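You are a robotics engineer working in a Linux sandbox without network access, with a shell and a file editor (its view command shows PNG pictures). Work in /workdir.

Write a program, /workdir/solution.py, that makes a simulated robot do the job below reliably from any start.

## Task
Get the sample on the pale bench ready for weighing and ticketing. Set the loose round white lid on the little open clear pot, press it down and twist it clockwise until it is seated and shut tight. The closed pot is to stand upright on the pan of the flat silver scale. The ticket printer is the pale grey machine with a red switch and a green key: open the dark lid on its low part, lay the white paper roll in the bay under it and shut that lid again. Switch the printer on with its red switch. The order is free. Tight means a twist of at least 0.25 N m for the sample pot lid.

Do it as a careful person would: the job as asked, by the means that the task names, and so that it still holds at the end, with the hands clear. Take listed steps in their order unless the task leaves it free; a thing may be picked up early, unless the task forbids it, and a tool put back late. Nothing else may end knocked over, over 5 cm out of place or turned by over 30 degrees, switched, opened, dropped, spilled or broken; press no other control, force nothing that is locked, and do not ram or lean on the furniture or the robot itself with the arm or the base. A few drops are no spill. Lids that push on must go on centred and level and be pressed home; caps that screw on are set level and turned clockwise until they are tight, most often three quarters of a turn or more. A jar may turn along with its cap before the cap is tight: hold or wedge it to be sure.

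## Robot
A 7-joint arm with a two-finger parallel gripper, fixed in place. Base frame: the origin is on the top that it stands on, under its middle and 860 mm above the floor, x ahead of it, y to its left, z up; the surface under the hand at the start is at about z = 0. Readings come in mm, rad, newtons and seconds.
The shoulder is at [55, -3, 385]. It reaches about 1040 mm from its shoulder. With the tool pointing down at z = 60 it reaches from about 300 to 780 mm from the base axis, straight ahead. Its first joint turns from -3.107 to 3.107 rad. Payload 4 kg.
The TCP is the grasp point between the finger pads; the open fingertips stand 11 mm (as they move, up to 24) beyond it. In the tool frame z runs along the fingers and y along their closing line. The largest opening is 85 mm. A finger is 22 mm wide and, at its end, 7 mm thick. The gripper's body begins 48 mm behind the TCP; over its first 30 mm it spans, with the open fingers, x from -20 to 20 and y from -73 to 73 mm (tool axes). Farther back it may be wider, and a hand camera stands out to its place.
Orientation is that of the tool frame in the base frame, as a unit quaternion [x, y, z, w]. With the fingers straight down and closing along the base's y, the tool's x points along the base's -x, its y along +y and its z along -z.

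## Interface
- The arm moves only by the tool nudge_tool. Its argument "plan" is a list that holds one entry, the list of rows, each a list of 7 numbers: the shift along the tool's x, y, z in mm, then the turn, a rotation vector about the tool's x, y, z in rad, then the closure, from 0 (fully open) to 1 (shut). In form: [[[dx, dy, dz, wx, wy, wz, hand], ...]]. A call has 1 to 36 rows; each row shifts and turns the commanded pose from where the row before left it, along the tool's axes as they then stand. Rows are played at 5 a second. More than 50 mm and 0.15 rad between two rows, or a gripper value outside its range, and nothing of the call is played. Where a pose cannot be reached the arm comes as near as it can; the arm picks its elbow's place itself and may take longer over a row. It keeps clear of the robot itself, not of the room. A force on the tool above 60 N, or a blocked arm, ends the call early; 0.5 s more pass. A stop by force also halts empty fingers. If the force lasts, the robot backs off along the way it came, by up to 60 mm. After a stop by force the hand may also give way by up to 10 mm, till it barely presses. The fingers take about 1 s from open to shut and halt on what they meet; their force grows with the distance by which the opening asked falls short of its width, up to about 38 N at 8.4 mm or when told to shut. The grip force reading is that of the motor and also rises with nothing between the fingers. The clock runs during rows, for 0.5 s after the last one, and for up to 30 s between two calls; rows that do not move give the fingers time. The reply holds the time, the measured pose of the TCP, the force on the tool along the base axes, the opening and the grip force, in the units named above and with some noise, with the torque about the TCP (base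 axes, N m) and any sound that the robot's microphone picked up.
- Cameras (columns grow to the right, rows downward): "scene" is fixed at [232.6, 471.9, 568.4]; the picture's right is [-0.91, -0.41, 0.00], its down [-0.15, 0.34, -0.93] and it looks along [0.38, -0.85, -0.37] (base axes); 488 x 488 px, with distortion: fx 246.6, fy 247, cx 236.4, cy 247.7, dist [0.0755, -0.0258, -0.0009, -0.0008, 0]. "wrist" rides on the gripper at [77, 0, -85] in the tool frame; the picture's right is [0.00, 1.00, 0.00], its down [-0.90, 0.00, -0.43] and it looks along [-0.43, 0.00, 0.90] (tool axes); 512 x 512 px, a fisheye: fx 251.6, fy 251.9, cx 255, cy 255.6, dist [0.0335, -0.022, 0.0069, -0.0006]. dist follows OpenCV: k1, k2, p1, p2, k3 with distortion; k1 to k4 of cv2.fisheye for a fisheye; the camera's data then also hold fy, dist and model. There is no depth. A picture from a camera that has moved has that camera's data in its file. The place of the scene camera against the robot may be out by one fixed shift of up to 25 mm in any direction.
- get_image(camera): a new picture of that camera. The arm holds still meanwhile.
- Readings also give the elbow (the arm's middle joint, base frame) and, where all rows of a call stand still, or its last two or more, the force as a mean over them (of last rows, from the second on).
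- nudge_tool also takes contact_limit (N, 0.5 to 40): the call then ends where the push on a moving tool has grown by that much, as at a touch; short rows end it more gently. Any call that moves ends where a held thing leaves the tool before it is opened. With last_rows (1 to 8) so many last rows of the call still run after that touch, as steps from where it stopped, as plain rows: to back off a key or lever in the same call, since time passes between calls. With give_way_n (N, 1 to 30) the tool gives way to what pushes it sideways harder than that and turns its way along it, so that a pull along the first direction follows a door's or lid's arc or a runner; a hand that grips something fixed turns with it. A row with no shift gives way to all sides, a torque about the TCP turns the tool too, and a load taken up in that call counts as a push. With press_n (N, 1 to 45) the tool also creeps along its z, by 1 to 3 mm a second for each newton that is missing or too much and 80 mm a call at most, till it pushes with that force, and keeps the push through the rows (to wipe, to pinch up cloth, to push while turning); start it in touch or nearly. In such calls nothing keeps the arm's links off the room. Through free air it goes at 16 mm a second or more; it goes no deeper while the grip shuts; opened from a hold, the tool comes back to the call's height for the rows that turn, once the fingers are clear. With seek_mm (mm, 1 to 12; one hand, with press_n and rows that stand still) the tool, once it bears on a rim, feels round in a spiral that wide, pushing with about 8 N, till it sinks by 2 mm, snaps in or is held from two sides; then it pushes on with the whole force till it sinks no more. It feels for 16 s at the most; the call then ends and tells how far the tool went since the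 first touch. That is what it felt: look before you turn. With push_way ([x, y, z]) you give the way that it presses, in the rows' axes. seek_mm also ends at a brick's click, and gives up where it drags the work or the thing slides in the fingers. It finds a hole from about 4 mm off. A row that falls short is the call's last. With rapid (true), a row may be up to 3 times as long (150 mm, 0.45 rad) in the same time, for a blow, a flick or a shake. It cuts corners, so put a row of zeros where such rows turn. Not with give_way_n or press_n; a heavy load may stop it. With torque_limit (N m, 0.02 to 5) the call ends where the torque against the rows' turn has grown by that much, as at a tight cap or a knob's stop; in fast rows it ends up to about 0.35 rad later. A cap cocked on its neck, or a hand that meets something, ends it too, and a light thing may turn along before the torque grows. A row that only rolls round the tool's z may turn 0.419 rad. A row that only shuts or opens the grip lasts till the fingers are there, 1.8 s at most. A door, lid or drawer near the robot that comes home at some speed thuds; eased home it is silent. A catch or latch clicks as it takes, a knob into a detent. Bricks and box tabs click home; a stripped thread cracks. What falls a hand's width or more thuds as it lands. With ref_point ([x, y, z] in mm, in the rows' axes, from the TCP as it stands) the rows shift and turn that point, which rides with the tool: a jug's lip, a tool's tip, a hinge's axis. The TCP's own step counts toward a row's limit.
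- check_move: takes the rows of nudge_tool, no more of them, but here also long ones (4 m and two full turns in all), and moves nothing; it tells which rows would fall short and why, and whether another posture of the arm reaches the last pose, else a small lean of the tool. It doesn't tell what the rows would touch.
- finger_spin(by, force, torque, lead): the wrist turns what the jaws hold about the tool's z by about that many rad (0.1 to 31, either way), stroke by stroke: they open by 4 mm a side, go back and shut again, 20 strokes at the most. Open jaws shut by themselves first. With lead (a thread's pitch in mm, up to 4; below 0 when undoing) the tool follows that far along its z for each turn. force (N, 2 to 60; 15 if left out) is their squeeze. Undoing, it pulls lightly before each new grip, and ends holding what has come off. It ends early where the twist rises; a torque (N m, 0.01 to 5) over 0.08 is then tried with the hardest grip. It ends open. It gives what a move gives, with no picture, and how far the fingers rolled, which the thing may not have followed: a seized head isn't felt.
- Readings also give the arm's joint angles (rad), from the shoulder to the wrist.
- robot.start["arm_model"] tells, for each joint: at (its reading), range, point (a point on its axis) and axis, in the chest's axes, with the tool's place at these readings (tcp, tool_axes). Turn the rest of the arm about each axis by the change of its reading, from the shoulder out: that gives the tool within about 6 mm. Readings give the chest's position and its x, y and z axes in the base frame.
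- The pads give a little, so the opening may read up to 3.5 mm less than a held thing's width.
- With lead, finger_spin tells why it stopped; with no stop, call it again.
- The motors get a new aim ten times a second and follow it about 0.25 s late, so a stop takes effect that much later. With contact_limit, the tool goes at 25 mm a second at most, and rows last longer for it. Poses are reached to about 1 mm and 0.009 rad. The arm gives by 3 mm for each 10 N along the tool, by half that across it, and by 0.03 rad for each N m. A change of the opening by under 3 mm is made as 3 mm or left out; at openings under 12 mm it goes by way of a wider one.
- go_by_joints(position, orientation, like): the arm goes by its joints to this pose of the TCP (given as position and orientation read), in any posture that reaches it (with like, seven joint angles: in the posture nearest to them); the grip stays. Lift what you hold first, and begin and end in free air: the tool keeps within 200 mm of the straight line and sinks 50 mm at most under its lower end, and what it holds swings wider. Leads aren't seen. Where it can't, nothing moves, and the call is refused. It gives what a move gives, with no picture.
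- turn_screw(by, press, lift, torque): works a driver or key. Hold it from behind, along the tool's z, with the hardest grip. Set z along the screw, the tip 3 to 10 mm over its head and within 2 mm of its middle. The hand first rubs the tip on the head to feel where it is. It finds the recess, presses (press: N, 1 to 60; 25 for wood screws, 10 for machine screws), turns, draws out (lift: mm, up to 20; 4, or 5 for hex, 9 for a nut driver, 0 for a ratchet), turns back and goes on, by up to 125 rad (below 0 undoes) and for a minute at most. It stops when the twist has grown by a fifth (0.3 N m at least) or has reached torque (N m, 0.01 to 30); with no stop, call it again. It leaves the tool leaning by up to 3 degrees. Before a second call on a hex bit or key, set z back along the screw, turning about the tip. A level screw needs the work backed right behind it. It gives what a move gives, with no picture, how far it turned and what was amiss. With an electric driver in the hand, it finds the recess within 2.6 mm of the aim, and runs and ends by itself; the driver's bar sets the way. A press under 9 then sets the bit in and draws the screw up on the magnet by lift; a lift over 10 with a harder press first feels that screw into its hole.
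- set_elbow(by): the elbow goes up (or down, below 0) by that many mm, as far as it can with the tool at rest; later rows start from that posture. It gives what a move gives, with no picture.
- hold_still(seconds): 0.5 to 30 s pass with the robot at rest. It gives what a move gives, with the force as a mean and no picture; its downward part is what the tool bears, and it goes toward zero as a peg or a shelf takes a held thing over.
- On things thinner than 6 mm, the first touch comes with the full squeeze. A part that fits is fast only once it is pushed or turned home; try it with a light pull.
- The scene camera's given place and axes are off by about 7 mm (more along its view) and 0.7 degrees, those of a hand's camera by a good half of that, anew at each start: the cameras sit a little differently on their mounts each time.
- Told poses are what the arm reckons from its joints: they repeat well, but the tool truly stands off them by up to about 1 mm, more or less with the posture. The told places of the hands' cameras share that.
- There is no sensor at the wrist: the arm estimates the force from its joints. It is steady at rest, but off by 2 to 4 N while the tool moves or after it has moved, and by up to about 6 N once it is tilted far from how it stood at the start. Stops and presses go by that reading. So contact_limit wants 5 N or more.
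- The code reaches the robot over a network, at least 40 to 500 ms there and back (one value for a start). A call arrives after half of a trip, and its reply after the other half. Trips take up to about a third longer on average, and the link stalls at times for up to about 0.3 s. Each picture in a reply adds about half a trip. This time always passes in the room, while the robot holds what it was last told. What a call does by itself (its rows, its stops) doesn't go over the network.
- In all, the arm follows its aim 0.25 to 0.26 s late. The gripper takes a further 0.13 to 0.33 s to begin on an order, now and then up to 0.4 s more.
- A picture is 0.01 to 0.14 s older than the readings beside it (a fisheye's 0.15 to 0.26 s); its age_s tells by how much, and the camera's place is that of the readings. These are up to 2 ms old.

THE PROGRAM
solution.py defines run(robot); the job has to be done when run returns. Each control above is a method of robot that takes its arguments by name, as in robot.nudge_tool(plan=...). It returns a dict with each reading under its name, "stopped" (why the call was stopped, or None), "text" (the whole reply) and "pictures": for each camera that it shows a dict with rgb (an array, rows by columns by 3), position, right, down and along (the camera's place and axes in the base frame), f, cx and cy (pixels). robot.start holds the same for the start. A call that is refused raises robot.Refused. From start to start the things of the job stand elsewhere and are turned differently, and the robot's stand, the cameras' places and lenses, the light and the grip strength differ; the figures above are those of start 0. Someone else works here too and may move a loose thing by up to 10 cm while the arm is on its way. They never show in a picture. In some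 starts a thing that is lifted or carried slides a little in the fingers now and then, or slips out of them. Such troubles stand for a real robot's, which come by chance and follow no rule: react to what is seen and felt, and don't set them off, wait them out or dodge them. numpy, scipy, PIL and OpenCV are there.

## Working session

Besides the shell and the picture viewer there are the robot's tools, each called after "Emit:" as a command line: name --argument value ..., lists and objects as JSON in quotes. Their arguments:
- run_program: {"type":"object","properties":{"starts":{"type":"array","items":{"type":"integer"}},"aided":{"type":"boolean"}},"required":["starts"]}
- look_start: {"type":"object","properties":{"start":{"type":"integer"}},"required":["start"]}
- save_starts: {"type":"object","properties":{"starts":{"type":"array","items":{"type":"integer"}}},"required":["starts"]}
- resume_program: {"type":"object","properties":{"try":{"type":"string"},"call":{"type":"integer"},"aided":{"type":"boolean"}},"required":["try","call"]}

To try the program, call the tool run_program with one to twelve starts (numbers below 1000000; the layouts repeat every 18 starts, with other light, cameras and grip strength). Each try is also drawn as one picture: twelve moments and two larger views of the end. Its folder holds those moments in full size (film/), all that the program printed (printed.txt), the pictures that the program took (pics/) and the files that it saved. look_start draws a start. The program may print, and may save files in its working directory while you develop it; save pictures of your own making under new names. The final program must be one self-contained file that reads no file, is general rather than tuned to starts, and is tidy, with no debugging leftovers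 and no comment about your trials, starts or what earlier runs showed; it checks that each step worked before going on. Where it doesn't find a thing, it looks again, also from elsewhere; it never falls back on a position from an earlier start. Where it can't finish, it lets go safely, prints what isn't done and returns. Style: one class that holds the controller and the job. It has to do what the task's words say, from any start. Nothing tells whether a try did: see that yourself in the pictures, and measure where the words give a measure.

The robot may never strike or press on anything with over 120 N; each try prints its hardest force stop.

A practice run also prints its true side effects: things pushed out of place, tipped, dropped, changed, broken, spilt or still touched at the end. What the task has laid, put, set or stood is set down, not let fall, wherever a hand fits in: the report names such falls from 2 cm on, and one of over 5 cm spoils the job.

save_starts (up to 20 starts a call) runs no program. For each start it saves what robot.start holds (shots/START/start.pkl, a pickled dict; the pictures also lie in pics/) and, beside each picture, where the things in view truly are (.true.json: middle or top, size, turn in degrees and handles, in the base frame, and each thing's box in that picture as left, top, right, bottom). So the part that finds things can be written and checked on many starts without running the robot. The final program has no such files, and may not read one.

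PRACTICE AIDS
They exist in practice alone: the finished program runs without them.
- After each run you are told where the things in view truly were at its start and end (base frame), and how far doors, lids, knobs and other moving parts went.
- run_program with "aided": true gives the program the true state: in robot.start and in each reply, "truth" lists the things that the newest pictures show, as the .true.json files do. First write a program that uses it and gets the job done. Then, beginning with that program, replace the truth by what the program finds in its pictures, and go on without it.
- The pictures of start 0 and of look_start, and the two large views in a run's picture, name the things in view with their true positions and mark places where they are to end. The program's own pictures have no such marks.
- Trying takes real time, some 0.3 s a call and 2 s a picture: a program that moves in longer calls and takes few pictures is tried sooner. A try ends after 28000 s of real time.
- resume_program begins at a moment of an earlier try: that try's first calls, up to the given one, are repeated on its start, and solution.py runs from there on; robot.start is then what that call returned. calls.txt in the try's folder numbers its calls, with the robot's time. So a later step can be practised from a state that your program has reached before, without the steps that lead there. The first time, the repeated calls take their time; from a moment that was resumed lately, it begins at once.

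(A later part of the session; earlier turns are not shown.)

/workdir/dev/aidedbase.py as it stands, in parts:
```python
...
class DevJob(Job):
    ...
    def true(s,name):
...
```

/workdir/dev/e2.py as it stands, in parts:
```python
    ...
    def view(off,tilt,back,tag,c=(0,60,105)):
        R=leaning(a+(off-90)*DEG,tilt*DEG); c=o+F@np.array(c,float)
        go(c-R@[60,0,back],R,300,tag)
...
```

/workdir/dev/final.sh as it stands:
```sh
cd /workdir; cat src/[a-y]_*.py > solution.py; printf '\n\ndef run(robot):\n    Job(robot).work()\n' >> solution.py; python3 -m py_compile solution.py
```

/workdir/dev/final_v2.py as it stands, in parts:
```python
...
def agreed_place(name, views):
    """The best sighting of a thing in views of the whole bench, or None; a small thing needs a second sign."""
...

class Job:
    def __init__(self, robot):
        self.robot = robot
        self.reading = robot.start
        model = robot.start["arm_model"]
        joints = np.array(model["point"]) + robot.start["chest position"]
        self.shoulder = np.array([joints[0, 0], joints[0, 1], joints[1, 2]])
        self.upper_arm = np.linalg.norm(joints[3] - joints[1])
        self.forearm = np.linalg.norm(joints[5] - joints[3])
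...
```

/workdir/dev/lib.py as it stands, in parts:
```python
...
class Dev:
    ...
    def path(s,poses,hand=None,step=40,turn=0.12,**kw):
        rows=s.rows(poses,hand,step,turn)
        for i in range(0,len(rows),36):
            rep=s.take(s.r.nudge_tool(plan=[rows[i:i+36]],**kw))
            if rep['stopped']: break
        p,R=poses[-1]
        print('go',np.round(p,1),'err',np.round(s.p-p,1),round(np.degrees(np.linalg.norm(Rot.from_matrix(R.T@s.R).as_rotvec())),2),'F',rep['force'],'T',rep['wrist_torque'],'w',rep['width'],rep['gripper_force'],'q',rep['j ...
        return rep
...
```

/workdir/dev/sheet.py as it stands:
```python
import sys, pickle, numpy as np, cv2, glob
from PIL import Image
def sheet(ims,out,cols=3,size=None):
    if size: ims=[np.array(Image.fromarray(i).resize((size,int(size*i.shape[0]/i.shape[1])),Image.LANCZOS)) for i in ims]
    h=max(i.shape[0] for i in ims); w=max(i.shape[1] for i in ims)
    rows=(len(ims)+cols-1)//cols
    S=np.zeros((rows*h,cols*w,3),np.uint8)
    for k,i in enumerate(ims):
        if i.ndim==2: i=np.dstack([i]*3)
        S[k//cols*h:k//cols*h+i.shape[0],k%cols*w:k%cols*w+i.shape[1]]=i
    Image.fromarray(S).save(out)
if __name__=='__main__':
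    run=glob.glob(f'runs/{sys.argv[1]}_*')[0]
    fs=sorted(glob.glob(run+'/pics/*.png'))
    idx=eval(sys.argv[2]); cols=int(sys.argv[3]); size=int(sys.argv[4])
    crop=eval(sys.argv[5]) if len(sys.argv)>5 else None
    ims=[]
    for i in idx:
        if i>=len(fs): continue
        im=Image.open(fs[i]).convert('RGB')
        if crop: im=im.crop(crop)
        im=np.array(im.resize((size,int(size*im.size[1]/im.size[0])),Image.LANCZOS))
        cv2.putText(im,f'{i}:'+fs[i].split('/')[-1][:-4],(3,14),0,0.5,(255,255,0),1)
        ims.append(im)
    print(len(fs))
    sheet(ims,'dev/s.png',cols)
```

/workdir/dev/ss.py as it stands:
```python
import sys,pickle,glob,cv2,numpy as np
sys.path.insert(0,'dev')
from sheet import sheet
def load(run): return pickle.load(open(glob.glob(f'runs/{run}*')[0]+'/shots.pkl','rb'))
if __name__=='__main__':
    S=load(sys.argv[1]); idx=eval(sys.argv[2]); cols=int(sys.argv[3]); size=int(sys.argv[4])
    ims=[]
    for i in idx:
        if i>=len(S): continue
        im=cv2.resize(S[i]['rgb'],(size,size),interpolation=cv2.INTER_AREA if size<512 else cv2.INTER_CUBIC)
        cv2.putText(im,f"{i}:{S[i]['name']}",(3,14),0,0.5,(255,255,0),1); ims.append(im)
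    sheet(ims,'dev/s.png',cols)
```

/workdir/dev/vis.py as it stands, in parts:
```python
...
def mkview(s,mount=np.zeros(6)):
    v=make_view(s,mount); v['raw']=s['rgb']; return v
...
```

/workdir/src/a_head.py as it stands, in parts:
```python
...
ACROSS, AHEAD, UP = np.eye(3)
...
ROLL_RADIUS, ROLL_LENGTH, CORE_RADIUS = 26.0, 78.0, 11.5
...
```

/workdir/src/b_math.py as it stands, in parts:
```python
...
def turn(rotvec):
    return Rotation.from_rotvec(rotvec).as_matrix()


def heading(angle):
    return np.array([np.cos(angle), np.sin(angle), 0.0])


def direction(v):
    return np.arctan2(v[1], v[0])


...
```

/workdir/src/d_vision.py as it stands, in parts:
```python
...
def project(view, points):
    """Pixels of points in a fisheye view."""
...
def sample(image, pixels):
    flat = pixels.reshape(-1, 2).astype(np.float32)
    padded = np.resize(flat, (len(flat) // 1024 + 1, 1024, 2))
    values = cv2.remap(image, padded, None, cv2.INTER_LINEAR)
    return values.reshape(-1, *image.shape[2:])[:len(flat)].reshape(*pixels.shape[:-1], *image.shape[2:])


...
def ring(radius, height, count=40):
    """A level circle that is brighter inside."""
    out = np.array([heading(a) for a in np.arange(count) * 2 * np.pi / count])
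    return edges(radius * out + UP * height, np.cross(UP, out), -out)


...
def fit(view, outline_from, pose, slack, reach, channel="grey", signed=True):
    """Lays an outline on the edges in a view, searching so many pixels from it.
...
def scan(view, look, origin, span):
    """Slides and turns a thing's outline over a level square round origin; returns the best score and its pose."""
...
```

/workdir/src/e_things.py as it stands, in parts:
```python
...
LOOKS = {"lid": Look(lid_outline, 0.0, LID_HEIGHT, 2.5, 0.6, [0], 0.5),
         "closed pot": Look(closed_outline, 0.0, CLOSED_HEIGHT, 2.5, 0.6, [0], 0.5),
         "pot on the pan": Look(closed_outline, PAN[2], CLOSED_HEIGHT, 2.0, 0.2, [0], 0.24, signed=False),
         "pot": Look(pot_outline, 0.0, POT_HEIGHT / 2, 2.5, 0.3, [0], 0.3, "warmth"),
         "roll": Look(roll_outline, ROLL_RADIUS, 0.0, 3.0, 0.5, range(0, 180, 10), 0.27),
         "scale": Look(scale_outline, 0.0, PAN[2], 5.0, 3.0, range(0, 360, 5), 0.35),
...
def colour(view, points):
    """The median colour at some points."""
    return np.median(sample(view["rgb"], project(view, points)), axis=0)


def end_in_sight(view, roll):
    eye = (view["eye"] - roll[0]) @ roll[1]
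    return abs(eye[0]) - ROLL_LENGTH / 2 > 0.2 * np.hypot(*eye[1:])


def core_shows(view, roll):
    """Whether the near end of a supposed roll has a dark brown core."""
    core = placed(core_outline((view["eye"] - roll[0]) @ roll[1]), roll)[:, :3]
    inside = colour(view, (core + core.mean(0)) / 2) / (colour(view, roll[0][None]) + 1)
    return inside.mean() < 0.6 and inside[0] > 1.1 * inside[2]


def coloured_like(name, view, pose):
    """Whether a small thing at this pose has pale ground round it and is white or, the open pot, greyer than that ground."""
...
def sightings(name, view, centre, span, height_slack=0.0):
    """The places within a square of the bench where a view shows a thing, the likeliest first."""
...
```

View /workdir/dev/s.png

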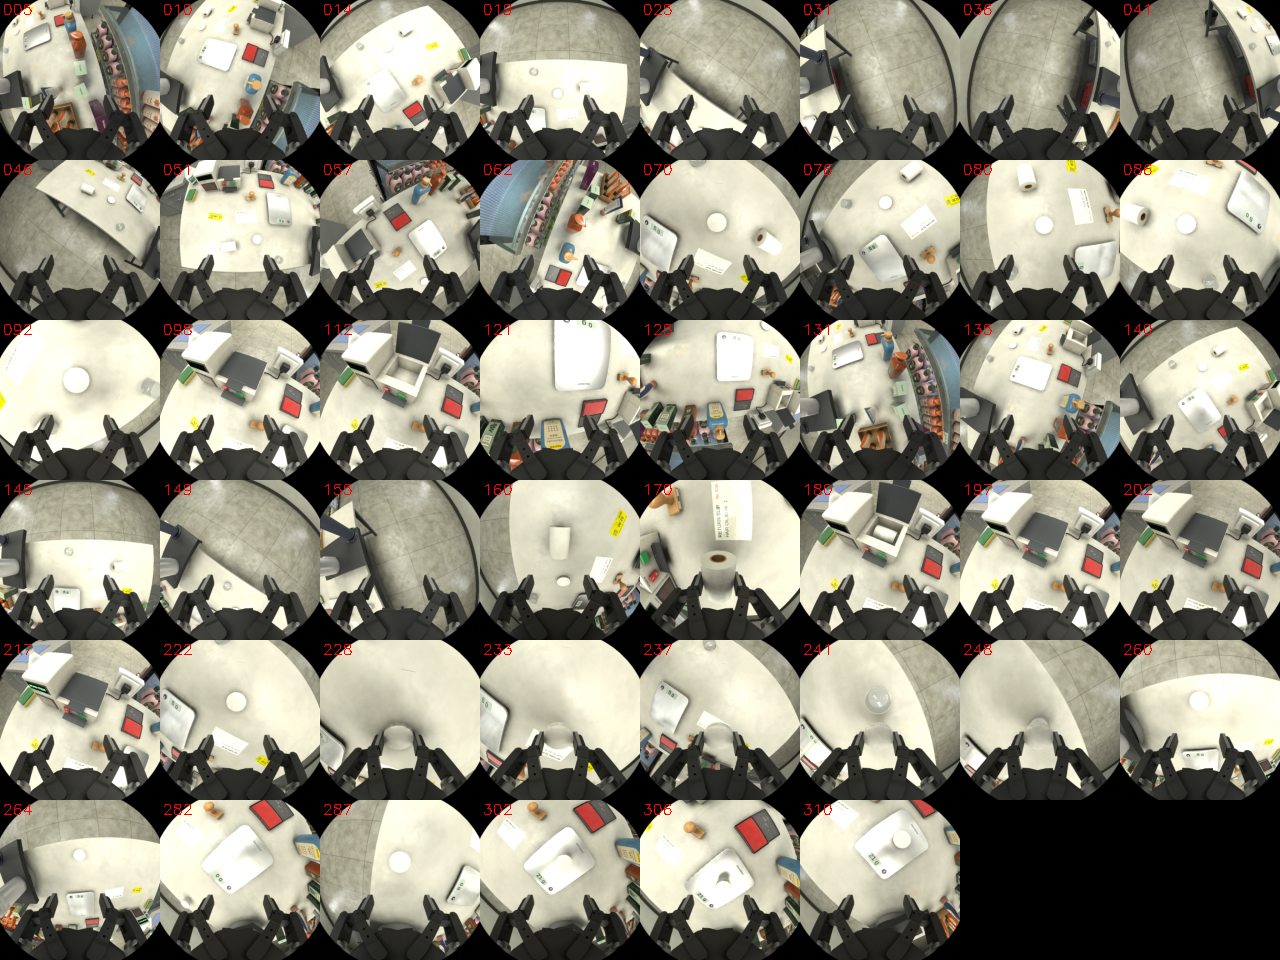

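```bash
cd /workdir; cat > dev/un.py <<'E'
exec(open('dev/vis.py').read())
import json,os
def views_of(r,width=85.0,ids=None):
    V=[]
    for p in sorted(glob.glob(f'runs/{r}/pics/*_wrist.png'))[1:]:
        n=int(os.path.basename(p)[:3])
        if ids is not None and n not in ids: continue
        j=json.load(open(p[:-4]+'.json')); j['rgb']=cv2.imread(p)[...,::-1].copy(); j['width']=width; j['id']=n
        V.append(mkview(j))
    return V
def layout(n):
    T={}
    for f in glob.glob(f'shots/{n%18}/pics/*.true.json'):
        for t in json.load(open(f))['things']: T[t['name']]=t
    t=T['ticket roll lid']; a=np.round(direction(t['axis'])/(np.pi/4))*np.pi/4; o=np.array(t['pivot'])-60*heading(a); o[2]=0; F=turn(UP*a)
    return {'printer':o,'lid':o+F@(-160,463,0),'scale':o+F@(-320,263,0),'pot':np.array(T['sample pot']['centre'])*[1,1,0],'roll':np.array(T['ticket roll']['centre'],float)}
def diag(name,view,p,yaw=None):
    look=LOOKS[name]; score,pose=scan(view,look,np.array([p[0],p[1],look.rest]),30)
    if pose is None: return 'none'
    ground = sample(view["rgb"], project(view, pose[0] * [1, 1, 0] + ring(60.0, 0.0)[:, :3]))
    own = colour(view, pose[0] + ring(12.0, ROLL_RADIUS if name == "roll" else look.height)[:, :3])
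    reach = max(2.5, 2 * look.cell * view["f"] / np.linalg.norm(pose[0] - view["eye"]))
    q,sup=fit(view, look.outline, pose, (6, 6, 0, 0, 0, 0.1 * (len(look.yaws) > 1)), reach, look.channel, look.signed)
    return f"score {score:.2f} sup {sup:.2f} col {coloured_like(name,view,pose)} own {own.round()} ground {np.median(ground,0).round()} pale {view['pale']:.0f} err {(q[0]-p)[:2].round()}"+(f" core {end_in_sight(view,q)} {core_shows(view,q)}" if name=='roll' else '')
E
cat > dev/_t.py <<'E'
exec(open('dev/un.py').read())
L=layout(218)
V=views_of('056_start218',ids=[5,10,14,19,25,31,46,51,57,135,140,145])
for name in ('lid','pot','roll'):
    for v in V:
        if sample(v['clear'],project(v,L[name][None]))[0]>0.99: print(name,v['id'],diag(name,v,L[name]))
    for v in V:
        for s in sightings(name,v,v['eye'],1100):
            if np.linalg.norm(s.pose[0]-L[name])>25: print('  FALSE',name,v['id'],round(s.merit,2),s.pose[0].round(),(end_in_sight(v,s.pose),core_shows(v,s.pose)) if name=='roll' else '')
E
python3 dev/_t.py
```

```text
lid 5 score 0.59 sup 0.62 col True own [255. 255. 254.] ground [252. 247. 219.] pale 217 err [-23. -11.]
lid 10 score 0.71 sup 0.68 col True own [255. 255. 255.] ground [255. 254. 225.] pale 238 err [-14. -13.]
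lid 14 score 0.51 sup 0.40 col False own [255. 255. 255.] ground [255. 255. 254.] pale 254 err [-7. -9.]
lid 19 score 0.81 sup 0.95 col True own [255. 255. 255.] ground [255. 254. 231.] pale 249 err [-3. -6.]
lid 46 score 0.88 sup 1.00 col True own [255. 255. 253.] ground [233. 230. 204.] pale 222 err [-1. 13.]
lid 51 score 0.85 sup 1.00 col True own [255. 255. 255.] ground [252. 248. 221.] pale 246 err [4. 5.]
lid 135 score 0.76 sup 0.85 col True own [255. 255. 255.] ground [254. 250. 223.] pale 238 err [-15. -10.]
lid 140 score 0.72 sup 0.70 col True own [255. 255. 255.] ground [255. 255. 237.] pale 246 err [-8. -8.]
lid 145 score 0.53 sup 0.17 col True own [255. 255. 255.] ground [255. 255. 242.] pale 249 err [-4. -6.]
pot 5 score 0.59 sup 0.45 col True own [186. 189. 175.] ground [241. 238. 212.] pale 217 err [-9. -7.]
pot 10 score 0.66 sup 0.53 col True own [192. 193. 174.] ground [249. 246. 218.] pale 238 err [-6. -9.]
pot 14 score 0.25 sup 0.18 col True own [221. 221. 199.] ground [255. 254. 238.] pale 254 err [-18.   4.]
pot 19 score 0.18 sup 0.22 col True own [248. 247. 224.] ground [255. 255. 235.] pale 249 err [17.  7.]
pot 46 score 0.76 sup 0.48 col True own [185. 186. 171.] ground [227. 223. 199.] pale 222 err [-2.  5.]
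pot 135 score 0.63 sup 0.45 col True own [196. 196. 177.] ground [247. 243. 216.] pale 238 err [-12.  -5.]
pot 140 score 0.73 sup 0.52 col True own [208. 209. 191.] ground [252. 248. 221.] pale 246 err [-5. -4.]
pot 145 score 0.37 sup 0.57 col True own [234. 235. 217.] ground [255. 255. 239.] pale 249 err [-3. -6.]
  FALSE pot 5 0.33 [ 209. -621.    0.] 
  FALSE pot 14 0.35 [353. -99.   0.] 
  FALSE pot 14 0.34 [511. -59.   0.] 
  FALSE pot 19 0.58 [519. -43.   0.] 
  FALSE pot 51 0.35 [701.   5.   0.] 
  FALSE pot 51 0.31 [663.   2.   0.] 
  FALSE pot 140 0.47 [505. -55.   0.] 
  FALSE pot 140 0.32 [695.  -6.   0.] 
  FALSE pot 145 0.34 [699.  -6.   0.] 
  FALSE pot 145 0.33 [513. -43.   0.] 
roll 10 score 0.57 sup 0.32 col True own [255. 255. 252.] ground [249. 247. 219.] pale 238 err [-20. -14.] core True True
roll 14 score 0.53 sup 0.43 col True own [255. 255. 255.] ground [255. 255. 245.] pale 254 err [-10.  -9.] core True True
roll 19 score 0.41 sup 0.58 col True own [255. 255. 255.] ground [255. 255. 245.] pale 249 err [-6. -9.] core True False
roll 46 score 0.66 sup 0.86 col False own [255. 254. 254.] ground [223. 221. 197.] pale 222 err [-5. 11.] core False True
roll 51 score 0.62 sup 0.63 col True own [255. 255. 255.] ground [254. 252. 227.] pale 246 err [1. 6.] core False False
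roll 135 score 0.58 sup 0.39 col True own [255. 255. 253.] ground [249. 246. 218.] pale 238 err [-21. -11.] core True True
roll 140 score 0.66 sup 0.54 col True own [254. 255. 255.] ground [253. 249. 223.] pale 246 err [-13.  -9.] core True True
roll 145 score 0.45 sup 0.52 col True own [255. 255. 255.] ground [255. 255. 241.] pale 249 err [-5. -8.] core True True
  FALSE roll 5 0.32 [ 286. -318.   26.] (np.True_, np.True_)
  FALSE roll 5 0.31 [  30. -479.   26.] (np.False_, np.False_)
  FALSE roll 10 0.27 [ 636. -443.   26.] (np.False_, np.False_)
  FALSE roll 14 0.32 [-53.  85.  26.] (np.False_, np.False_)
  FALSE roll 31 0.3 [389. 438.  26.] (np.False_, np.False_)
  FALSE roll 31 0.28 [124. 792.  26.] (np.False_, np.False_)
  FALSE roll 31 0.28 [193. 439.  26.] (np.False_, np.False_)
  FALSE roll 46 0.39 [ 593. -131.   26.] (np.False_, np.False_)
  FALSE roll 140 0.32 [ 302. -178.   26.] (np.False_, np.False_)
```

```bash
cd /workdir; cat dev/t10.py | head -40; cat dev/ss.py; cat > dev/_t.py <<'E'
exec(open('dev/un.py').read())
seen={}
for r in sorted(os.listdir('runs')):
    n=int(r.split('start')[1]); P=sorted(glob.glob(f'runs/{r}/pics/*_wrist.png'))
    if len(P)<20 or n in seen: continue
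    x=[]
    for p in P[1:7]:
        im=cv2.imread(p)[30:280,100:410].reshape(-1,3); x.append(np.percentile(im,85,axis=0))
    seen[n]=np.sort(np.array(x),0)[-2][::-1]
for n,x in sorted(seen.items(),key=lambda t:-t[1].mean()): print(n,x.astype(int).tolist(),end='; ')
E
python3 dev/_t.py
```

```text
exec(open('dev/vis.py').read())
import os,json
from PIL import Image
ims=[];spec=[]
A=np.arange(-50,50.1,0.5)*DEG; H=np.arange(36,-10,-0.25)
def unroll(v,P,R):
    pts=np.array([heading(a) for a in A])[None]*LID_RADIUS+H[:,None,None]*UP
    return sample(v['grey'],project(v,P+pts@R.T))
shots=[]
for r in sorted(os.listdir('runs')):
    if r<'028' or not os.path.exists(f'runs/{r}/shots.pkl'): continue
    for s in [s for s in load(r) if s['name']=='pot' and 48<s['width']<53][:2]:
        if r[:3]=='034' and r[-2:] in('24','33'): continue
        shots.append((r,s))
for r,s in shots:
    v=mkview(s,s['mount']); W=unroll(v,*s['tool'])
    hp=W-cv2.GaussianBlur(W,(0,0),8)
    band=W[(H>13)&(H<22)].mean(0); band-=cv2.GaussianBlur(band[None],(0,0),10)[0]
    sp=[abs((band*np.hanning(len(A))*np.exp(1j*n*A)).sum()) for n in range(20,80)]
    print(r[4:],20+int(np.argmax(sp)),round(max(sp)/100,1),end=' | ')
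    im=np.clip(128+8*hp,0,255).astype(np.uint8); im=np.dstack([im]*3); cv2.putText(im,r[4:],(3,14),0,0.5,(0,0,255),1); ims.append(im)
sheet(ims[:24],'dev/s.png',7)
import sys,pickle,glob,cv2,numpy as np
sys.path.insert(0,'dev')
from sheet import sheet
def load(run): return pickle.load(open(glob.glob(f'runs/{run}*')[0]+'/shots.pkl','rb'))
if __name__=='__main__':
    S=load(sys.argv[1]); idx=eval(sys.argv[2]); cols=int(sys.argv[3]); size=int(sys.argv[4])
    ims=[]
    for i in idx:
        if i>=len(S): continue
        im=cv2.resize(S[i]['rgb'],(size,size),interpolation=cv2.INTER_AREA if size<512 else cv2.INTER_CUBIC)
        cv2.putText(im,f"{i}:{S[i]['name']}",(3,14),0,0.5,(255,255,0),1); ims.append(im)
    sheet(ims,'dev/s.png',cols)
218 [255, 255, 243]; 203 [254, 255, 242]; 24 [243, 241, 219]; 212 [238, 231, 213]; 104 [235, 228, 210]; 219 [220, 227, 217]; 202 [226, 226, 211]; 36 [230, 225, 206]; 26 [223, 223, 214]; 27 [229, 223, 206]; 37 [231, 224, 199]; 222 [219, 223, 212]; 23 [215, 223, 214]; 211 [222, 221, 209]; 25 [223, 223, 204]; 14 [225, 220, 204]; 204 [219, 221, 209]; 50 [225, 222, 200]; 207 [221, 216, 197]; 103 [210, 213, 203]; 35 [212, 212, 198]; 200 [205, 213, 201]; 19 [206, 212, 200]; 102 [216, 210, 192]; 209 [224, 208, 184]; 49 [207, 210, 197]; 21 [203, 209, 201]; 220 [203, 209, 200]; 30 [210, 208, 191]; 205 [207, 204, 189]; 44 [207, 204, 187]; 213 [204, 203, 190]; 101 [207, 203, 186]; 223 [204, 204, 187]; 47 [198, 203, 192]; 206 [208, 202, 183]; 216 [211, 201, 181]; 33 [203, 203, 186]; 9 [202, 200, 187]; 107 [202, 200, 186]; 221 [197, 199, 190]; 208 [198, 198, 186]; 215 [202, 196, 179]; 105 [204, 195, 172]; 22 [195, 194, 177]; 214 [192, 192, 182]; 41 [201, 193, 171]; 20 [197, 188, 174]; 6 [187, 187, 176]; 12 [186, 185, 171]; 108 [194, 183, 163]; 39 [189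, 184, 166]; 52 [178, 184, 173]; 217 [192, 181, 157]; 201 [177, 174, 160]; 106 [177, 173, 160]; 13 [169, 174, 163]; 0 [172, 171, 157]; 28 [170, 172, 157]; 210 [173, 170, 156]; 
```

```bash
cd /workdir; cat > dev/t11.py <<'E'
# survey test over saved runs, as taken and overexposed; argv: level(0=as taken) [old]
import sys
exec(open('dev/un.py').read())
if len(sys.argv)>2:
    s=open('dev/final_v2.py').read(); exec(s[:s.index('class Job')])
from multiprocessing import Pool
cv2.setNumThreads(1)
level=float(sys.argv[1])
runs=[r for r in sorted(os.listdir('runs')) if r[:3] in('051','056')]
def one(r):
    n=int(r.split('start')[1]); L=layout(n)
    P=sorted(glob.glob(f'runs/{r}/pics/*_wrist.png'))[1:7]; I=[cv2.imread(p)[...,::-1] for p in P]
    top=np.sort([np.percentile(im[30:280,100:410].mean(2),85) for im in I])[-2]
    g=max(1,level/top) if n not in(218,203) else 1
    V=[]
    for p,im in zip(P,I):
        j=json.load(open(p[:-4]+'.json')); j['rgb']=np.clip(im*float(g),0,255).astype(np.uint8); j['width']=85.; V.append(mkview(j))
    out={}
    for name in('lid','pot','roll','scale','printer'):
        f=agreed_place(name,V); out[name]='miss' if f is None else 'ok' if np.linalg.norm(f[0]-L[name])<35 else 'FALSE'
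    return n,out
with Pool(2) as p: R=p.map(one,runs)
for name in R[0][1]:
    print(name,{k:[n for n,o in R if o[name]==k] for k in('miss','FALSE')})
E
time python3 dev/t11.py 0 old; time python3 dev/t11.py 262 old
```

```text
lid {'miss': [218], 'FALSE': []}
pot {'miss': [], 'FALSE': [218]}
roll {'miss': [217], 'FALSE': [218]}
scale {'miss': [], 'FALSE': []}
printer {'miss': [], 'FALSE': []}
lid {'miss': [200, 201, 202, 204, 205, 206, 207, 210, 211, 212, 214, 217, 218, 219, 220, 221], 'FALSE': []}
pot {'miss': [201, 209, 210, 212, 214, 217], 'FALSE': [216, 218]}
roll {'miss': [208, 211, 217, 221], 'FALSE': [209, 218]}
scale {'miss': [205], 'FALSE': []}
printer {'miss': [], 'FALSE': []}
real	2m39.517s
user	5m14.978s
sys	0m0.930s

real	2m45.453s
user	5m26.971s
sys	0m0.875s
```

```bash
cd /workdir && sh dev/final.sh; cmp solution.py dev/final_v2.py && echo same; wc -l solution.py; ls src dev | head -80
```

```text
same
1083 solution.py
dev:
_e.py
_t.py
aidedbase.py
aidedrun.py
cal.py
cal2.py
crop.py
devjob.py
e1.py
e10.py
e11.py
e2.py
e3.py
e4.py
e5.py
e6.py
e7.py
e8.py
e9.py
ed.py
ends.py
final.sh
final_v1.py
final_v2.py
g1.py
g2.py
g3.py
kin.py
lay.py
lib.py
m_scene0.png
m_scene1.png
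m_scene2.png
m_wrist0.png
m_wrist1.png
m_wrist2.png
mk.sh
mont.py
mounts.pkl
p_job_prints.py
rep.py
s.png
sheet.py
ss.py
summ.py
t.py
t1.py
t10.py
t11.py
t2.py
t3.py
t4.py
t5.py
t6.py
t7.py
t8.py
t9.py
un.py
vis.py

src:
a_head.py
b_math.py
d_vision.py
e_things.py
m_motion.py
p_job.py
```

```bash
cd /workdir && sed -n 1,420p solution.py
```

```text
"""Loads the ticket printer and switches it on, caps the sample pot and stands it on the scale.

Lengths are in mm and angles in rad. A pose is a pair (position, rotation matrix). The bench top is z = 0.
The printer's own frame lies on the bench under the middle of its lid's hinge, with x along the hinge toward
the tall part and y toward the front. The scale's y points to its display.
"""
from collections import namedtuple
from contextlib import suppress
from itertools import cycle, product

import cv2
import numpy as np
from scipy.optimize import least_squares
from scipy.spatial.transform import Rotation

DEG = np.pi / 180
ACROSS, AHEAD, UP = np.eye(3)
OPEN = 85.0
STILL = [0.0] * 6
TIGHT = 0.25

POT_RADIUS, POT_HEIGHT = 22.5, 40.0
LID_RADIUS, LID_HEIGHT = 25.2, 12.0
CLOSED_HEIGHT = 43.0
ROLL_RADIUS, ROLL_LENGTH, CORE_RADIUS = 26.0, 78.0, 11.5
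PAN = np.array([0.0, -18.0, 18.0])
HINGE = np.array([0.0, 0.0, 110.0])
BAY = np.array([2.0, 55.0, 35.0])
SWITCH = np.array([34.0, 142.0, 82.0])
BULK = {"printer": [((-66, -5, 0), (190, 146, 113)), ((68, -5, 0), (190, 138, 190)), ((-45, 130, 0), (48, 166, 37))],
        "scale": [((-85, -110, 0), (85, 110, 22))],
        "pot": [((-23, -23, 0), (23, 23, 40))]}

OVER_BENCH, OVER_PRINTER = 130.0, 300.0
TWISTING_REACH, PRESSING_REACH = (340.0, 740.0), (0.0, 510.0)
SCALE_VIEWS = ((20, 0, 190), (-50, 0, 170), (90, 50, 190))
FROM_FRONT = [(bearing, tilt) for tilt in (60, 52, 68) for bearing in (-60, -45, -75, -90, -105, -120)]
FROM_SIDE = [(bearing, tilt) for tilt in (55, 47, 63) for bearing in (-20, -30, -10)]


def unit(v):
    v = np.asarray(v, float)
    return v / (np.linalg.norm(v, axis=-1, keepdims=True) + 1e-12)


def wrap(angle, period=2 * np.pi):
    return (angle + period / 2) % period - period / 2


def turn(rotvec):
    return Rotation.from_rotvec(rotvec).as_matrix()


def heading(angle):
    return np.array([np.cos(angle), np.sin(angle), 0.0])


def direction(v):
    return np.arctan2(v[1], v[0])


def tool_axes(yaw, lean=(0.0, 0.0)):
    """Fingers down with the camera toward yaw, then swung so that they point off by the vector lean."""
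    return turn([lean[1], -lean[0], 0.0]) @ turn(UP * yaw) @ np.diag([1.0, -1.0, -1.0])


def leaning(yaw, tilt):
    """Fingers tilted toward yaw, with the camera on the upper side."""
    return tool_axes(yaw, tilt * heading(yaw))


def yaw_and_lean(axes):
    lean = unit(axes[:2, 2]) * np.arccos(np.clip(-axes[2, 2], -1, 1))
    return direction(turn([-lean[1], lean[0], 0.0]) @ axes[:, 0]), lean


def tip_length(width):
    """How far the fingertips stand beyond the TCP at this opening."""
    return np.sqrt(57.5 ** 2 - (width / 2 - 5.5) ** 2) - 33.0


def strain(joints):
    """How far the wrist's two rolling joints are turned."""
    return max(abs(joints[4]), abs(joints[6]))


def hand_points(width):
    """Corners of the fingers, knuckles, body and camera in the tool's frame."""
    half, tip = width / 2, tip_length(width)
    corners = [(11, half, tip), (11, half + 8, tip), (9, half + 14, tip - 8), (9, half + 14, tip - 26), (14, half + 32, tip - 48),
               (20, 70, -80), (34, 34, -110), (34, 34, -170), (34, 34, -240)]
    camera = [(95, y, z) for y in (-45, 0, 45) for z in (-75, -100)]
    return np.array([(a * x, b * y, z) for x, y, z in corners for a in (-1, 1) for b in (-1, 1)] + camera, float)


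def round_hinge(along, radius, degrees):
    """A point of the printer's frame on the arc of its lid."""
    return HINGE + turn(ACROSS * degrees * DEG) @ (along, radius, 0.0)


def check(condition, trouble):
    if not condition:
        raise RuntimeError(trouble)


def make_view(picture, mount):
    """A wrist picture with the camera's corrected pose, its brightness, its red against its blue, and where the hand hides nothing."""
    left, _, right = np.linalg.svd(np.array([picture["right"], picture["down"], picture["along"]]).T)
    eye, axes = shifted((np.array(picture["position"], float), left @ right), mount)
    rgb = cv2.GaussianBlur(picture["rgb"].astype(np.float32), (0, 0), 0.8)
    centre = np.array([picture["cx"], picture["cy"]])
    clear = cv2.circle(np.zeros(rgb.shape[:2], np.float32), centre.astype(int).tolist(), int(1.12 * picture["f"]), 1.0, -1)
    gap = 0.27 * picture["width"] / OPEN
    hand = np.array([(gap, 0.55), (gap, 0.11), (0.47, 0.11), (0.6, 0.31), (0.86, 0.39), (1.1, 0.8), (1.1, 1.1)])
    cv2.fillPoly(clear, [(centre + picture["f"] * np.vstack([hand, hand[::-1] * (-1, 1)])).astype(np.int32)], 0.0)
    grey = rgb.mean(2)
    warmth = 200 * cv2.GaussianBlur((rgb[..., 0] + 30) / (rgb[..., 2] + 30), (0, 0), 0.7) ** 4
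    return dict(picture, eye=eye, axes=axes, rgb=rgb, grey=grey, warmth=warmth, clear=clear, pale=np.percentile(grey[clear > 0], 85))


def project(view, points):
    """Pixels of points in a fisheye view."""
    local = (points - view["eye"]) @ view["axes"]
    off_axis = np.hypot(local[..., 0], local[..., 1]) + 1e-9
    angle = np.arctan2(off_axis, local[..., 2])
    scale = angle * np.polyval([*view["dist"][::-1], 1.0], angle ** 2) / off_axis
    return local[..., :2] * scale[..., None] * [view["f"], view["fy"]] + [view["cx"], view["cy"]]


def sample(image, pixels):
    flat = pixels.reshape(-1, 2).astype(np.float32)
    padded = np.resize(flat, (len(flat) // 1024 + 1, 1024, 2))
    values = cv2.remap(image, padded, None, cv2.INTER_LINEAR)
    return values.reshape(-1, *image.shape[2:])[:len(flat)].reshape(*pixels.shape[:-1], *image.shape[2:])


def edges(points, along, brighter):
    """Rows of a point on an edge, the edge's direction and the way to its brighter side."""
    return np.hstack(np.broadcast_arrays(points, unit(along), unit(brighter)))


def line(start, end, brighter, spacing=6.0):
    span = np.subtract(end, start)
    count = max(2, int(np.linalg.norm(span) / spacing))
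    return edges(start + np.outer((np.arange(count) + 0.5) / count, span), span, brighter)


def ring(radius, height, count=40):
    """A level circle that is brighter inside."""
    out = np.array([heading(a) for a in np.arange(count) * 2 * np.pi / count])
    return edges(radius * out + UP * height, np.cross(UP, out), -out)


def patch(corners):
    """The border of a flat shape that is darker inside."""
    corners = np.array(corners, float)
    ahead = np.roll(corners, -1, 0)
    normal = np.cross(corners, ahead).sum(0)
    return np.vstack([line(a, b, np.cross(b - a, normal)) for a, b in zip(corners, ahead)])


def slab(eye, corners, low, high):
    """The silhouette of a dark level plate."""
    near, far = (high, low) if eye[2] > high else (low, high)
    outline = patch([(x, y, near) for x, y in corners])
    outline[((eye - outline[:, :3]) * outline[:, 6:]).sum(1) > 0, 2] = far
    return outline


def inverted(outline):
    return outline * np.repeat([1, 1, -1], 3)


def cylinder(eye, radius, low, high, ends):
    """The outline of a bright cylinder on the z axis as seen from eye, with the end that shows or without it."""
    parts = []
    for height, end_seen in ((low, eye[2] < low), (high, eye[2] > high)):
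        rim = ring(radius, height)
        rim[:, 6:] = unit(UP * (low + high) / 2 - rim[:, :3])
        parts.append(rim[(rim[:, :2] @ eye[:2] > radius ** 2) != (ends and end_seen)])
    if np.hypot(*eye[:2]) > radius:
        for side in (-1, 1):
            out = heading(direction(eye) + side * np.arccos(radius / np.hypot(*eye[:2])))
            parts.append(line(radius * out + UP * low, radius * out + UP * high, -out, 4.0))
    return np.vstack(parts)


def placed(outline, pose):
    origin, axes = pose
    return np.hstack([outline[:, :3] @ axes.T + origin, outline[:, 3:6] @ axes.T, outline[:, 6:] @ axes.T])


def seen_edges(view, outline):
    """Pixels of edge points and their normals toward the brighter side."""
    pixels = project(view, outline[..., :3])
    along = unit(project(view, outline[..., :3] + outline[..., 3:6]) - pixels)
    normals = along[..., ::-1] * [1, -1]
    side = ((project(view, outline[..., :3] + outline[..., 6:]) - pixels) * normals).sum(-1)
    return pixels, normals * np.sign(side)[..., None]


def nearest_steps(image, pixels, normals, reach, signed=True):
    """Distance along each normal to the best step up in brightness (or either way), and that step's relative height."""
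    offsets = np.arange(-np.ceil(2 * reach) - 3, np.ceil(2 * reach) + 4) / 2
    profile = sample(image, pixels[:, None] + offsets[:, None] * normals[:, None])
    slope, offsets = profile[:, 2:] - profile[:, :-2], offsets[1:-1]
    slope = slope if signed else np.abs(slope)
    peaks = (slope[:, 1:-1] >= slope[:, :-2]) & (slope[:, 1:-1] >= slope[:, 2:])
    merit = peaks * np.sqrt(np.maximum(slope[:, 1:-1], 0)) * np.exp(-0.5 * (offsets[1:-1] / reach) ** 2)
    rows, best = np.arange(len(pixels)), merit.argmax(1) + 1
    before, peak, after = (slope[rows, best + k] for k in (-1, 0, 1))
    shift = np.clip(0.25 * (after - before) / (2 * peak - before - after + 1e-6), -0.5, 0.5)
    return offsets[best] + shift, (merit.max(1) > 0) * peak / (profile[rows, best + 1] + 10)


def shifted(pose, change):
    """A pose after a shift and a turn in its own axes."""
    origin, axes = pose
    return origin + axes @ change[:3], axes @ turn(change[3:])


def fit(view, outline_from, pose, slack, reach, channel="grey", signed=True):
    """Lays an outline on the edges in a view, searching so many pixels from it.

    slack tells how far each of the pose's six freedoms may be off. Returns the pose and the share of the
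    outline that has an edge under it.
    """
    slack = np.array(slack, float)
    free = np.diag(slack)[slack > 0]
    drift = np.zeros(len(free))
    for reach in np.geomspace(reach, 1.5, 7):
        outline = outline_from((view["eye"] - pose[0]) @ pose[1])
        pixels, normals = seen_edges(view, placed(outline, pose))
        clear = sample(view["clear"], pixels) > 0.99
        if clear.sum() < max(12, 0.4 * len(outline)):
            return pose, 0.0
        points, pixels, normals = outline[clear, :3], pixels[clear], normals[clear]
        gaps, heights = nearest_steps(view[channel], pixels, normals, reach, signed)
        moved = np.array([points @ axes.T + origin for origin, axes in (shifted(pose, 0.01 * f) for f in free)])
        rates = 100 * ((project(view, moved) - pixels) * normals).sum(-1).T
        step = np.zeros(len(free))
        for scale in (reach, reach / 2, reach / 4, reach / 4):
            weights = np.clip(heights / 0.04, 0, 1) / (1 + ((gaps - rates @ step) / scale) ** 2) ** 2
            step = np.linalg.solve(rates.T * weights @ rates + np.eye(len(free)), rates.T * weights @ gaps - drift)
        drift += step
        pose = shifted(pose, step @ free)
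    return pose, np.mean((np.abs(gaps - rates @ step) < 1.0) & (heights > 0.015))


def doubled(vectors):
    """Flat vectors with their angles doubled, so that opposite ones become alike."""
    x, y = np.moveaxis(vectors, -1, 0)
    return np.stack([x * x - y * y, 2 * x * y], -1) / (np.hypot(x, y)[..., None] + 1e-9)


def scan(view, look, origin, span):
    """Slides and turns a thing's outline over a level square round origin; returns the best score and its pose."""
    eye, centre, yaws = view["eye"], origin + UP * look.height, np.multiply(look.yaws, DEG)

    def flatten(points):
        return (eye + (points - eye) * (centre[2] - eye[2]) / (points[:, 2:] - eye[2]) - centre)[:, :2] / look.cell

    stencils = []
    for yaw in yaws:
        outline = placed(look.outline((eye - origin) @ turn(UP * yaw)), (origin, turn(UP * yaw)))
        spots, along, brighter = (flatten(outline[:, :3] + step) for step in (0.0, outline[:, 3:6], outline[:, 6:]))
        normals = unit(along - spots)[:, ::-1] * [1, -1]
        stencils.append((np.rint(spots).astype(int), normals * np.sign(((brighter - spots) * normals).sum(1, keepdims=True))))
    margin, half = max(np.abs(spots).max() for spots, _ in stencils), int(span / look.cell / 2) + 1
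    steps = np.arange(-half - margin, half + margin + 1) * look.cell
    pixels = project(view, centre + steps[:, None, None] * ACROSS + steps[None, :, None] * AHEAD)
    blur = max(0.3, 0.5 * look.cell * view["f"] / np.linalg.norm(centre - eye))
    plane = np.log(sample(cv2.GaussianBlur(view[look.channel], (0, 0), blur), pixels) + 10)
    slope = np.dstack(np.gradient(cv2.GaussianBlur(plane, (0, 0), 0.7)))
    slope *= (sample(view["clear"], pixels) / (np.linalg.norm(slope, axis=2) + 0.008))[..., None]
    slope = (slope if look.signed else doubled(slope)).astype(np.float32)
    best = (0.0, None)
    for yaw, (spots, normals) in zip(yaws, stencils):
        kernel = np.zeros((2 * margin + 1, 2 * margin + 1, 2), np.float32)
        np.add.at(kernel, tuple(spots.T + margin), (normals if look.signed else doubled(normals)) / len(spots))
        scores = cv2.matchTemplate(slope, kernel, cv2.TM_CCORR)
        if scores.max() > best[0]:
            offset = (np.array(np.unravel_index(scores.argmax(), scores.shape)) - half) * look.cell
            best = (scores.max(), (origin + np.append(offset, 0.0), turn(UP * yaw)))
    return best


def lid_outline(eye, base=0.0):
    return ring(LID_RADIUS, base + LID_HEIGHT)


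def closed_outline(eye):
    return lid_outline(eye, CLOSED_HEIGHT - LID_HEIGHT)


def pot_outline(eye):
    return inverted(cylinder(eye, POT_RADIUS, 0.0, POT_HEIGHT, True))


def roll_outline(eye):
    """The bright mantle of the roll, lying along x, and the dark core in the end that shows."""
    axes, half = turn(AHEAD * np.pi / 2), ROLL_LENGTH / 2
    outline = placed(cylinder(eye @ axes, ROLL_RADIUS, -half, half, False), (0.0, axes))
    return np.vstack([outline, core_outline(eye, 16)]) if abs(eye[0]) - half > 0.25 * np.hypot(*eye[1:]) else outline


def core_outline(eye, count=48):
    return placed(inverted(ring(CORE_RADIUS, ROLL_LENGTH / 2 * np.sign(eye[0]), count)), (0.0, turn(AHEAD * np.pi / 2)))


def scale_outline(eye):
    top = [(x, y, PAN[2]) for x, y in ((83.5, -95), (83.5, 95), (70, 108.5), (-70, 108.5), (-83.5, 95), (-83.5, -95), (-70, -108.5), (70, -108.5))]
    display = [(x, y, PAN[2]) for x, y in ((-30, 74), (30, 74), (30, 97), (-30, 97))]
    button = placed(ring(8.5, PAN[2], 16), (np.array([-55.0, 86.0, 1.0]), np.eye(3)))
    return np.vstack([inverted(patch(top))[::2], patch(display), inverted(button)])


def flap_outline(eye, degrees=0.0):
    """The printer's dark lid with its tab, opened by so many degrees."""
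    axes = turn(ACROSS * degrees * DEG)
    corners = ((-62.5, 1.5), (65, 1.5), (65, 117), (25, 117), (25, 145), (-25, 145), (-25, 117), (-62.5, 117))
    return placed(slab((eye - HINGE) @ axes, corners, -2.5, 2.5), (HINGE, axes))


def front_outline(eye):
    """The printer's display, scanner window and ticket tray."""
    frames = [patch([(80, 134.5, low), (172, 134.5, low), (172, 134.5, high), (80, 134.5, high)]) for low, high in ((130.5, 174), (14, 103))]
    return np.vstack(frames + [slab(eye, ((-43, 133), (48, 133), (48, 165), (-43, 165)), 33, 36)])


Look = namedtuple("Look", "outline rest height cell tile yaws surety channel signed", defaults=("grey", True))
Sighting = namedtuple("Sighting", "merit pose")
LOOKS = {"lid": Look(lid_outline, 0.0, LID_HEIGHT, 2.5, 0.6, [0], 0.5),
         "closed pot": Look(closed_outline, 0.0, CLOSED_HEIGHT, 2.5, 0.6, [0], 0.5),
         "pot on the pan": Look(closed_outline, PAN[2], CLOSED_HEIGHT, 2.0, 0.2, [0], 0.24, signed=False),
         "pot": Look(pot_outline, 0.0, POT_HEIGHT / 2, 2.5, 0.3, [0], 0.3, "warmth"),
         "roll": Look(roll_outline, ROLL_RADIUS, 0.0, 3.0, 0.5, range(0, 180, 10), 0.27),
         "scale": Look(scale_outline, 0.0, PAN[2], 5.0, 3.0, range(0, 360, 5), 0.35),
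         "printer": Look(flap_outline, 0.0, HINGE[2], 5.0, 3.0, range(0, 360, 5), 0.45)}


def colour(view, points):
    """The median colour at some points."""
    return np.median(sample(view["rgb"], project(view, points)), axis=0)


def end_in_sight(view, roll):
    eye = (view["eye"] - roll[0]) @ roll[1]
    return abs(eye[0]) - ROLL_LENGTH / 2 > 0.2 * np.hypot(*eye[1:])


def core_shows(view, roll):
    """Whether the near end of a supposed roll has a dark brown core."""
    core = placed(core_outline((view["eye"] - roll[0]) @ roll[1]), roll)[:, :3]
    inside = colour(view, (core + core.mean(0)) / 2) / (colour(view, roll[0][None]) + 1)
    return inside.mean() < 0.6 and inside[0] > 1.1 * inside[2]


def coloured_like(name, view, pose):
    """Whether a small thing at this pose has pale ground round it and is white or, the open pot, greyer than that ground."""
    if name in ("scale", "printer", "pot on the pan"):
        return True
    ground = sample(view["rgb"], project(view, pose[0] * [1, 1, 0] + ring(60.0, 0.0)[:, :3]))
    own = colour(view, pose[0] + ring(12.0, ROLL_RADIUS if name == "roll" else LOOKS[name].height)[:, :3]) / (np.median(ground, axis=0) + 1)
    least, most = (0.55, 1.05) if name == "pot" else (1.0, 2.0)
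    return np.percentile(ground.mean(1), 40) > 0.6 * view["pale"] and least < own.mean() < most and np.ptp(own) < 0.15


def sightings(name, view, centre, span, height_slack=0.0):
    """The places within a square of the bench where a view shows a thing, the likeliest first."""
    look = LOOKS[name]
    count = int(np.ceil(span / (look.tile * view["eye"][2])))
    steps = (np.arange(count) - (count - 1) / 2) * span / count
    found = [scan(view, look, np.array([centre[0] + x, centre[1] + y, look.rest]), span / count) for x, y in product(steps, steps)]
    found = [(score, pose) for score, pose in found if score > look.surety and coloured_like(name, view, pose)]
    results = []
    for score, pose in sorted(found, key=lambda item: -item[0])[:4]:
        reach = max(2.5, 2 * look.cell * view["f"] / np.linalg.norm(pose[0] - view["eye"]))
        pose, support = fit(view, look.outline, pose, (6, 6, height_slack, 0, 0, 0.1 * (len(look.yaws) > 1)), reach, look.channel, look.signed)
        if score * support > look.surety and (name != "roll" or not end_in_sight(view, pose) or core_shows(view, pose)):
            results.append(Sighting(score * support, pose))
    return sorted(results, key=lambda sighting: -sighting.merit)


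def find(name, view, near, height_slack=0.0):
    """The pose of a thing that should be close to a given pose, or None."""
    return next((sighting.pose for sighting in sightings(name, view, near[0], 280, height_slack)), None)


def agreed_place(name, views):
    """The best sighting of a thing in views of the whole bench, or None; a small thing needs a second sign."""
    found = [(view, sighting) for view in views for sighting in sightings(name, view, view["eye"], 1100)]
    for view, (_, pose) in sorted(found, key=lambda item: -item[1].merit):
        backed = any(other is not view and np.linalg.norm(sighting.pose[0] - pose[0]) < 30 for other, sighting in found)
        if name == "roll":
            backed = core_shows(view, pose) and (backed or end_in_sight(view, pose))
        if backed or name in ("scale", "printer"):
            return pose
    return None


def mount_error(views, tops):
    """The change of the camera's mount that brings several sightings of the lid's top together, and the misfit in pixels."""
    def misfits(guess):
        top = np.append(guess[6:], LID_HEIGHT)
        parts = [guess[:3] / (3, 3, 6), guess[3:6] / (0.35 * DEG)]
        for view, seen in zip(views, tops):
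            eye, axes = shifted((view["eye"], view["axes"]), guess[:6])
            parts.append((project(dict(view, eye=eye, axes=axes), top) - project(view, seen)) / 0.4)
            distance = np.linalg.norm(seen - view["eye"])
            parts.append([(np.linalg.norm(top - eye) - distance) / (distance / 200) ** 2])
        return np.concatenate(parts)

    result = least_squares(misfits, np.append(np.zeros(6), tops[0][:2]), x_scale=[1, 1, 1, 0.01, 0.01, 0.01, 1, 1])
    return result.x[:6], 0.4 * np.abs(result.fun[6:]).max()


def lid_wall(view, position, axes):
    """The ribbed wall of a held lid as it faces the camera, unrolled and without its shading; a row is 0.25 mm of the tool's z."""
    rim = LID_RADIUS * np.array([heading(a) for a in np.arange(-40, 40, 0.5) * DEG])
```

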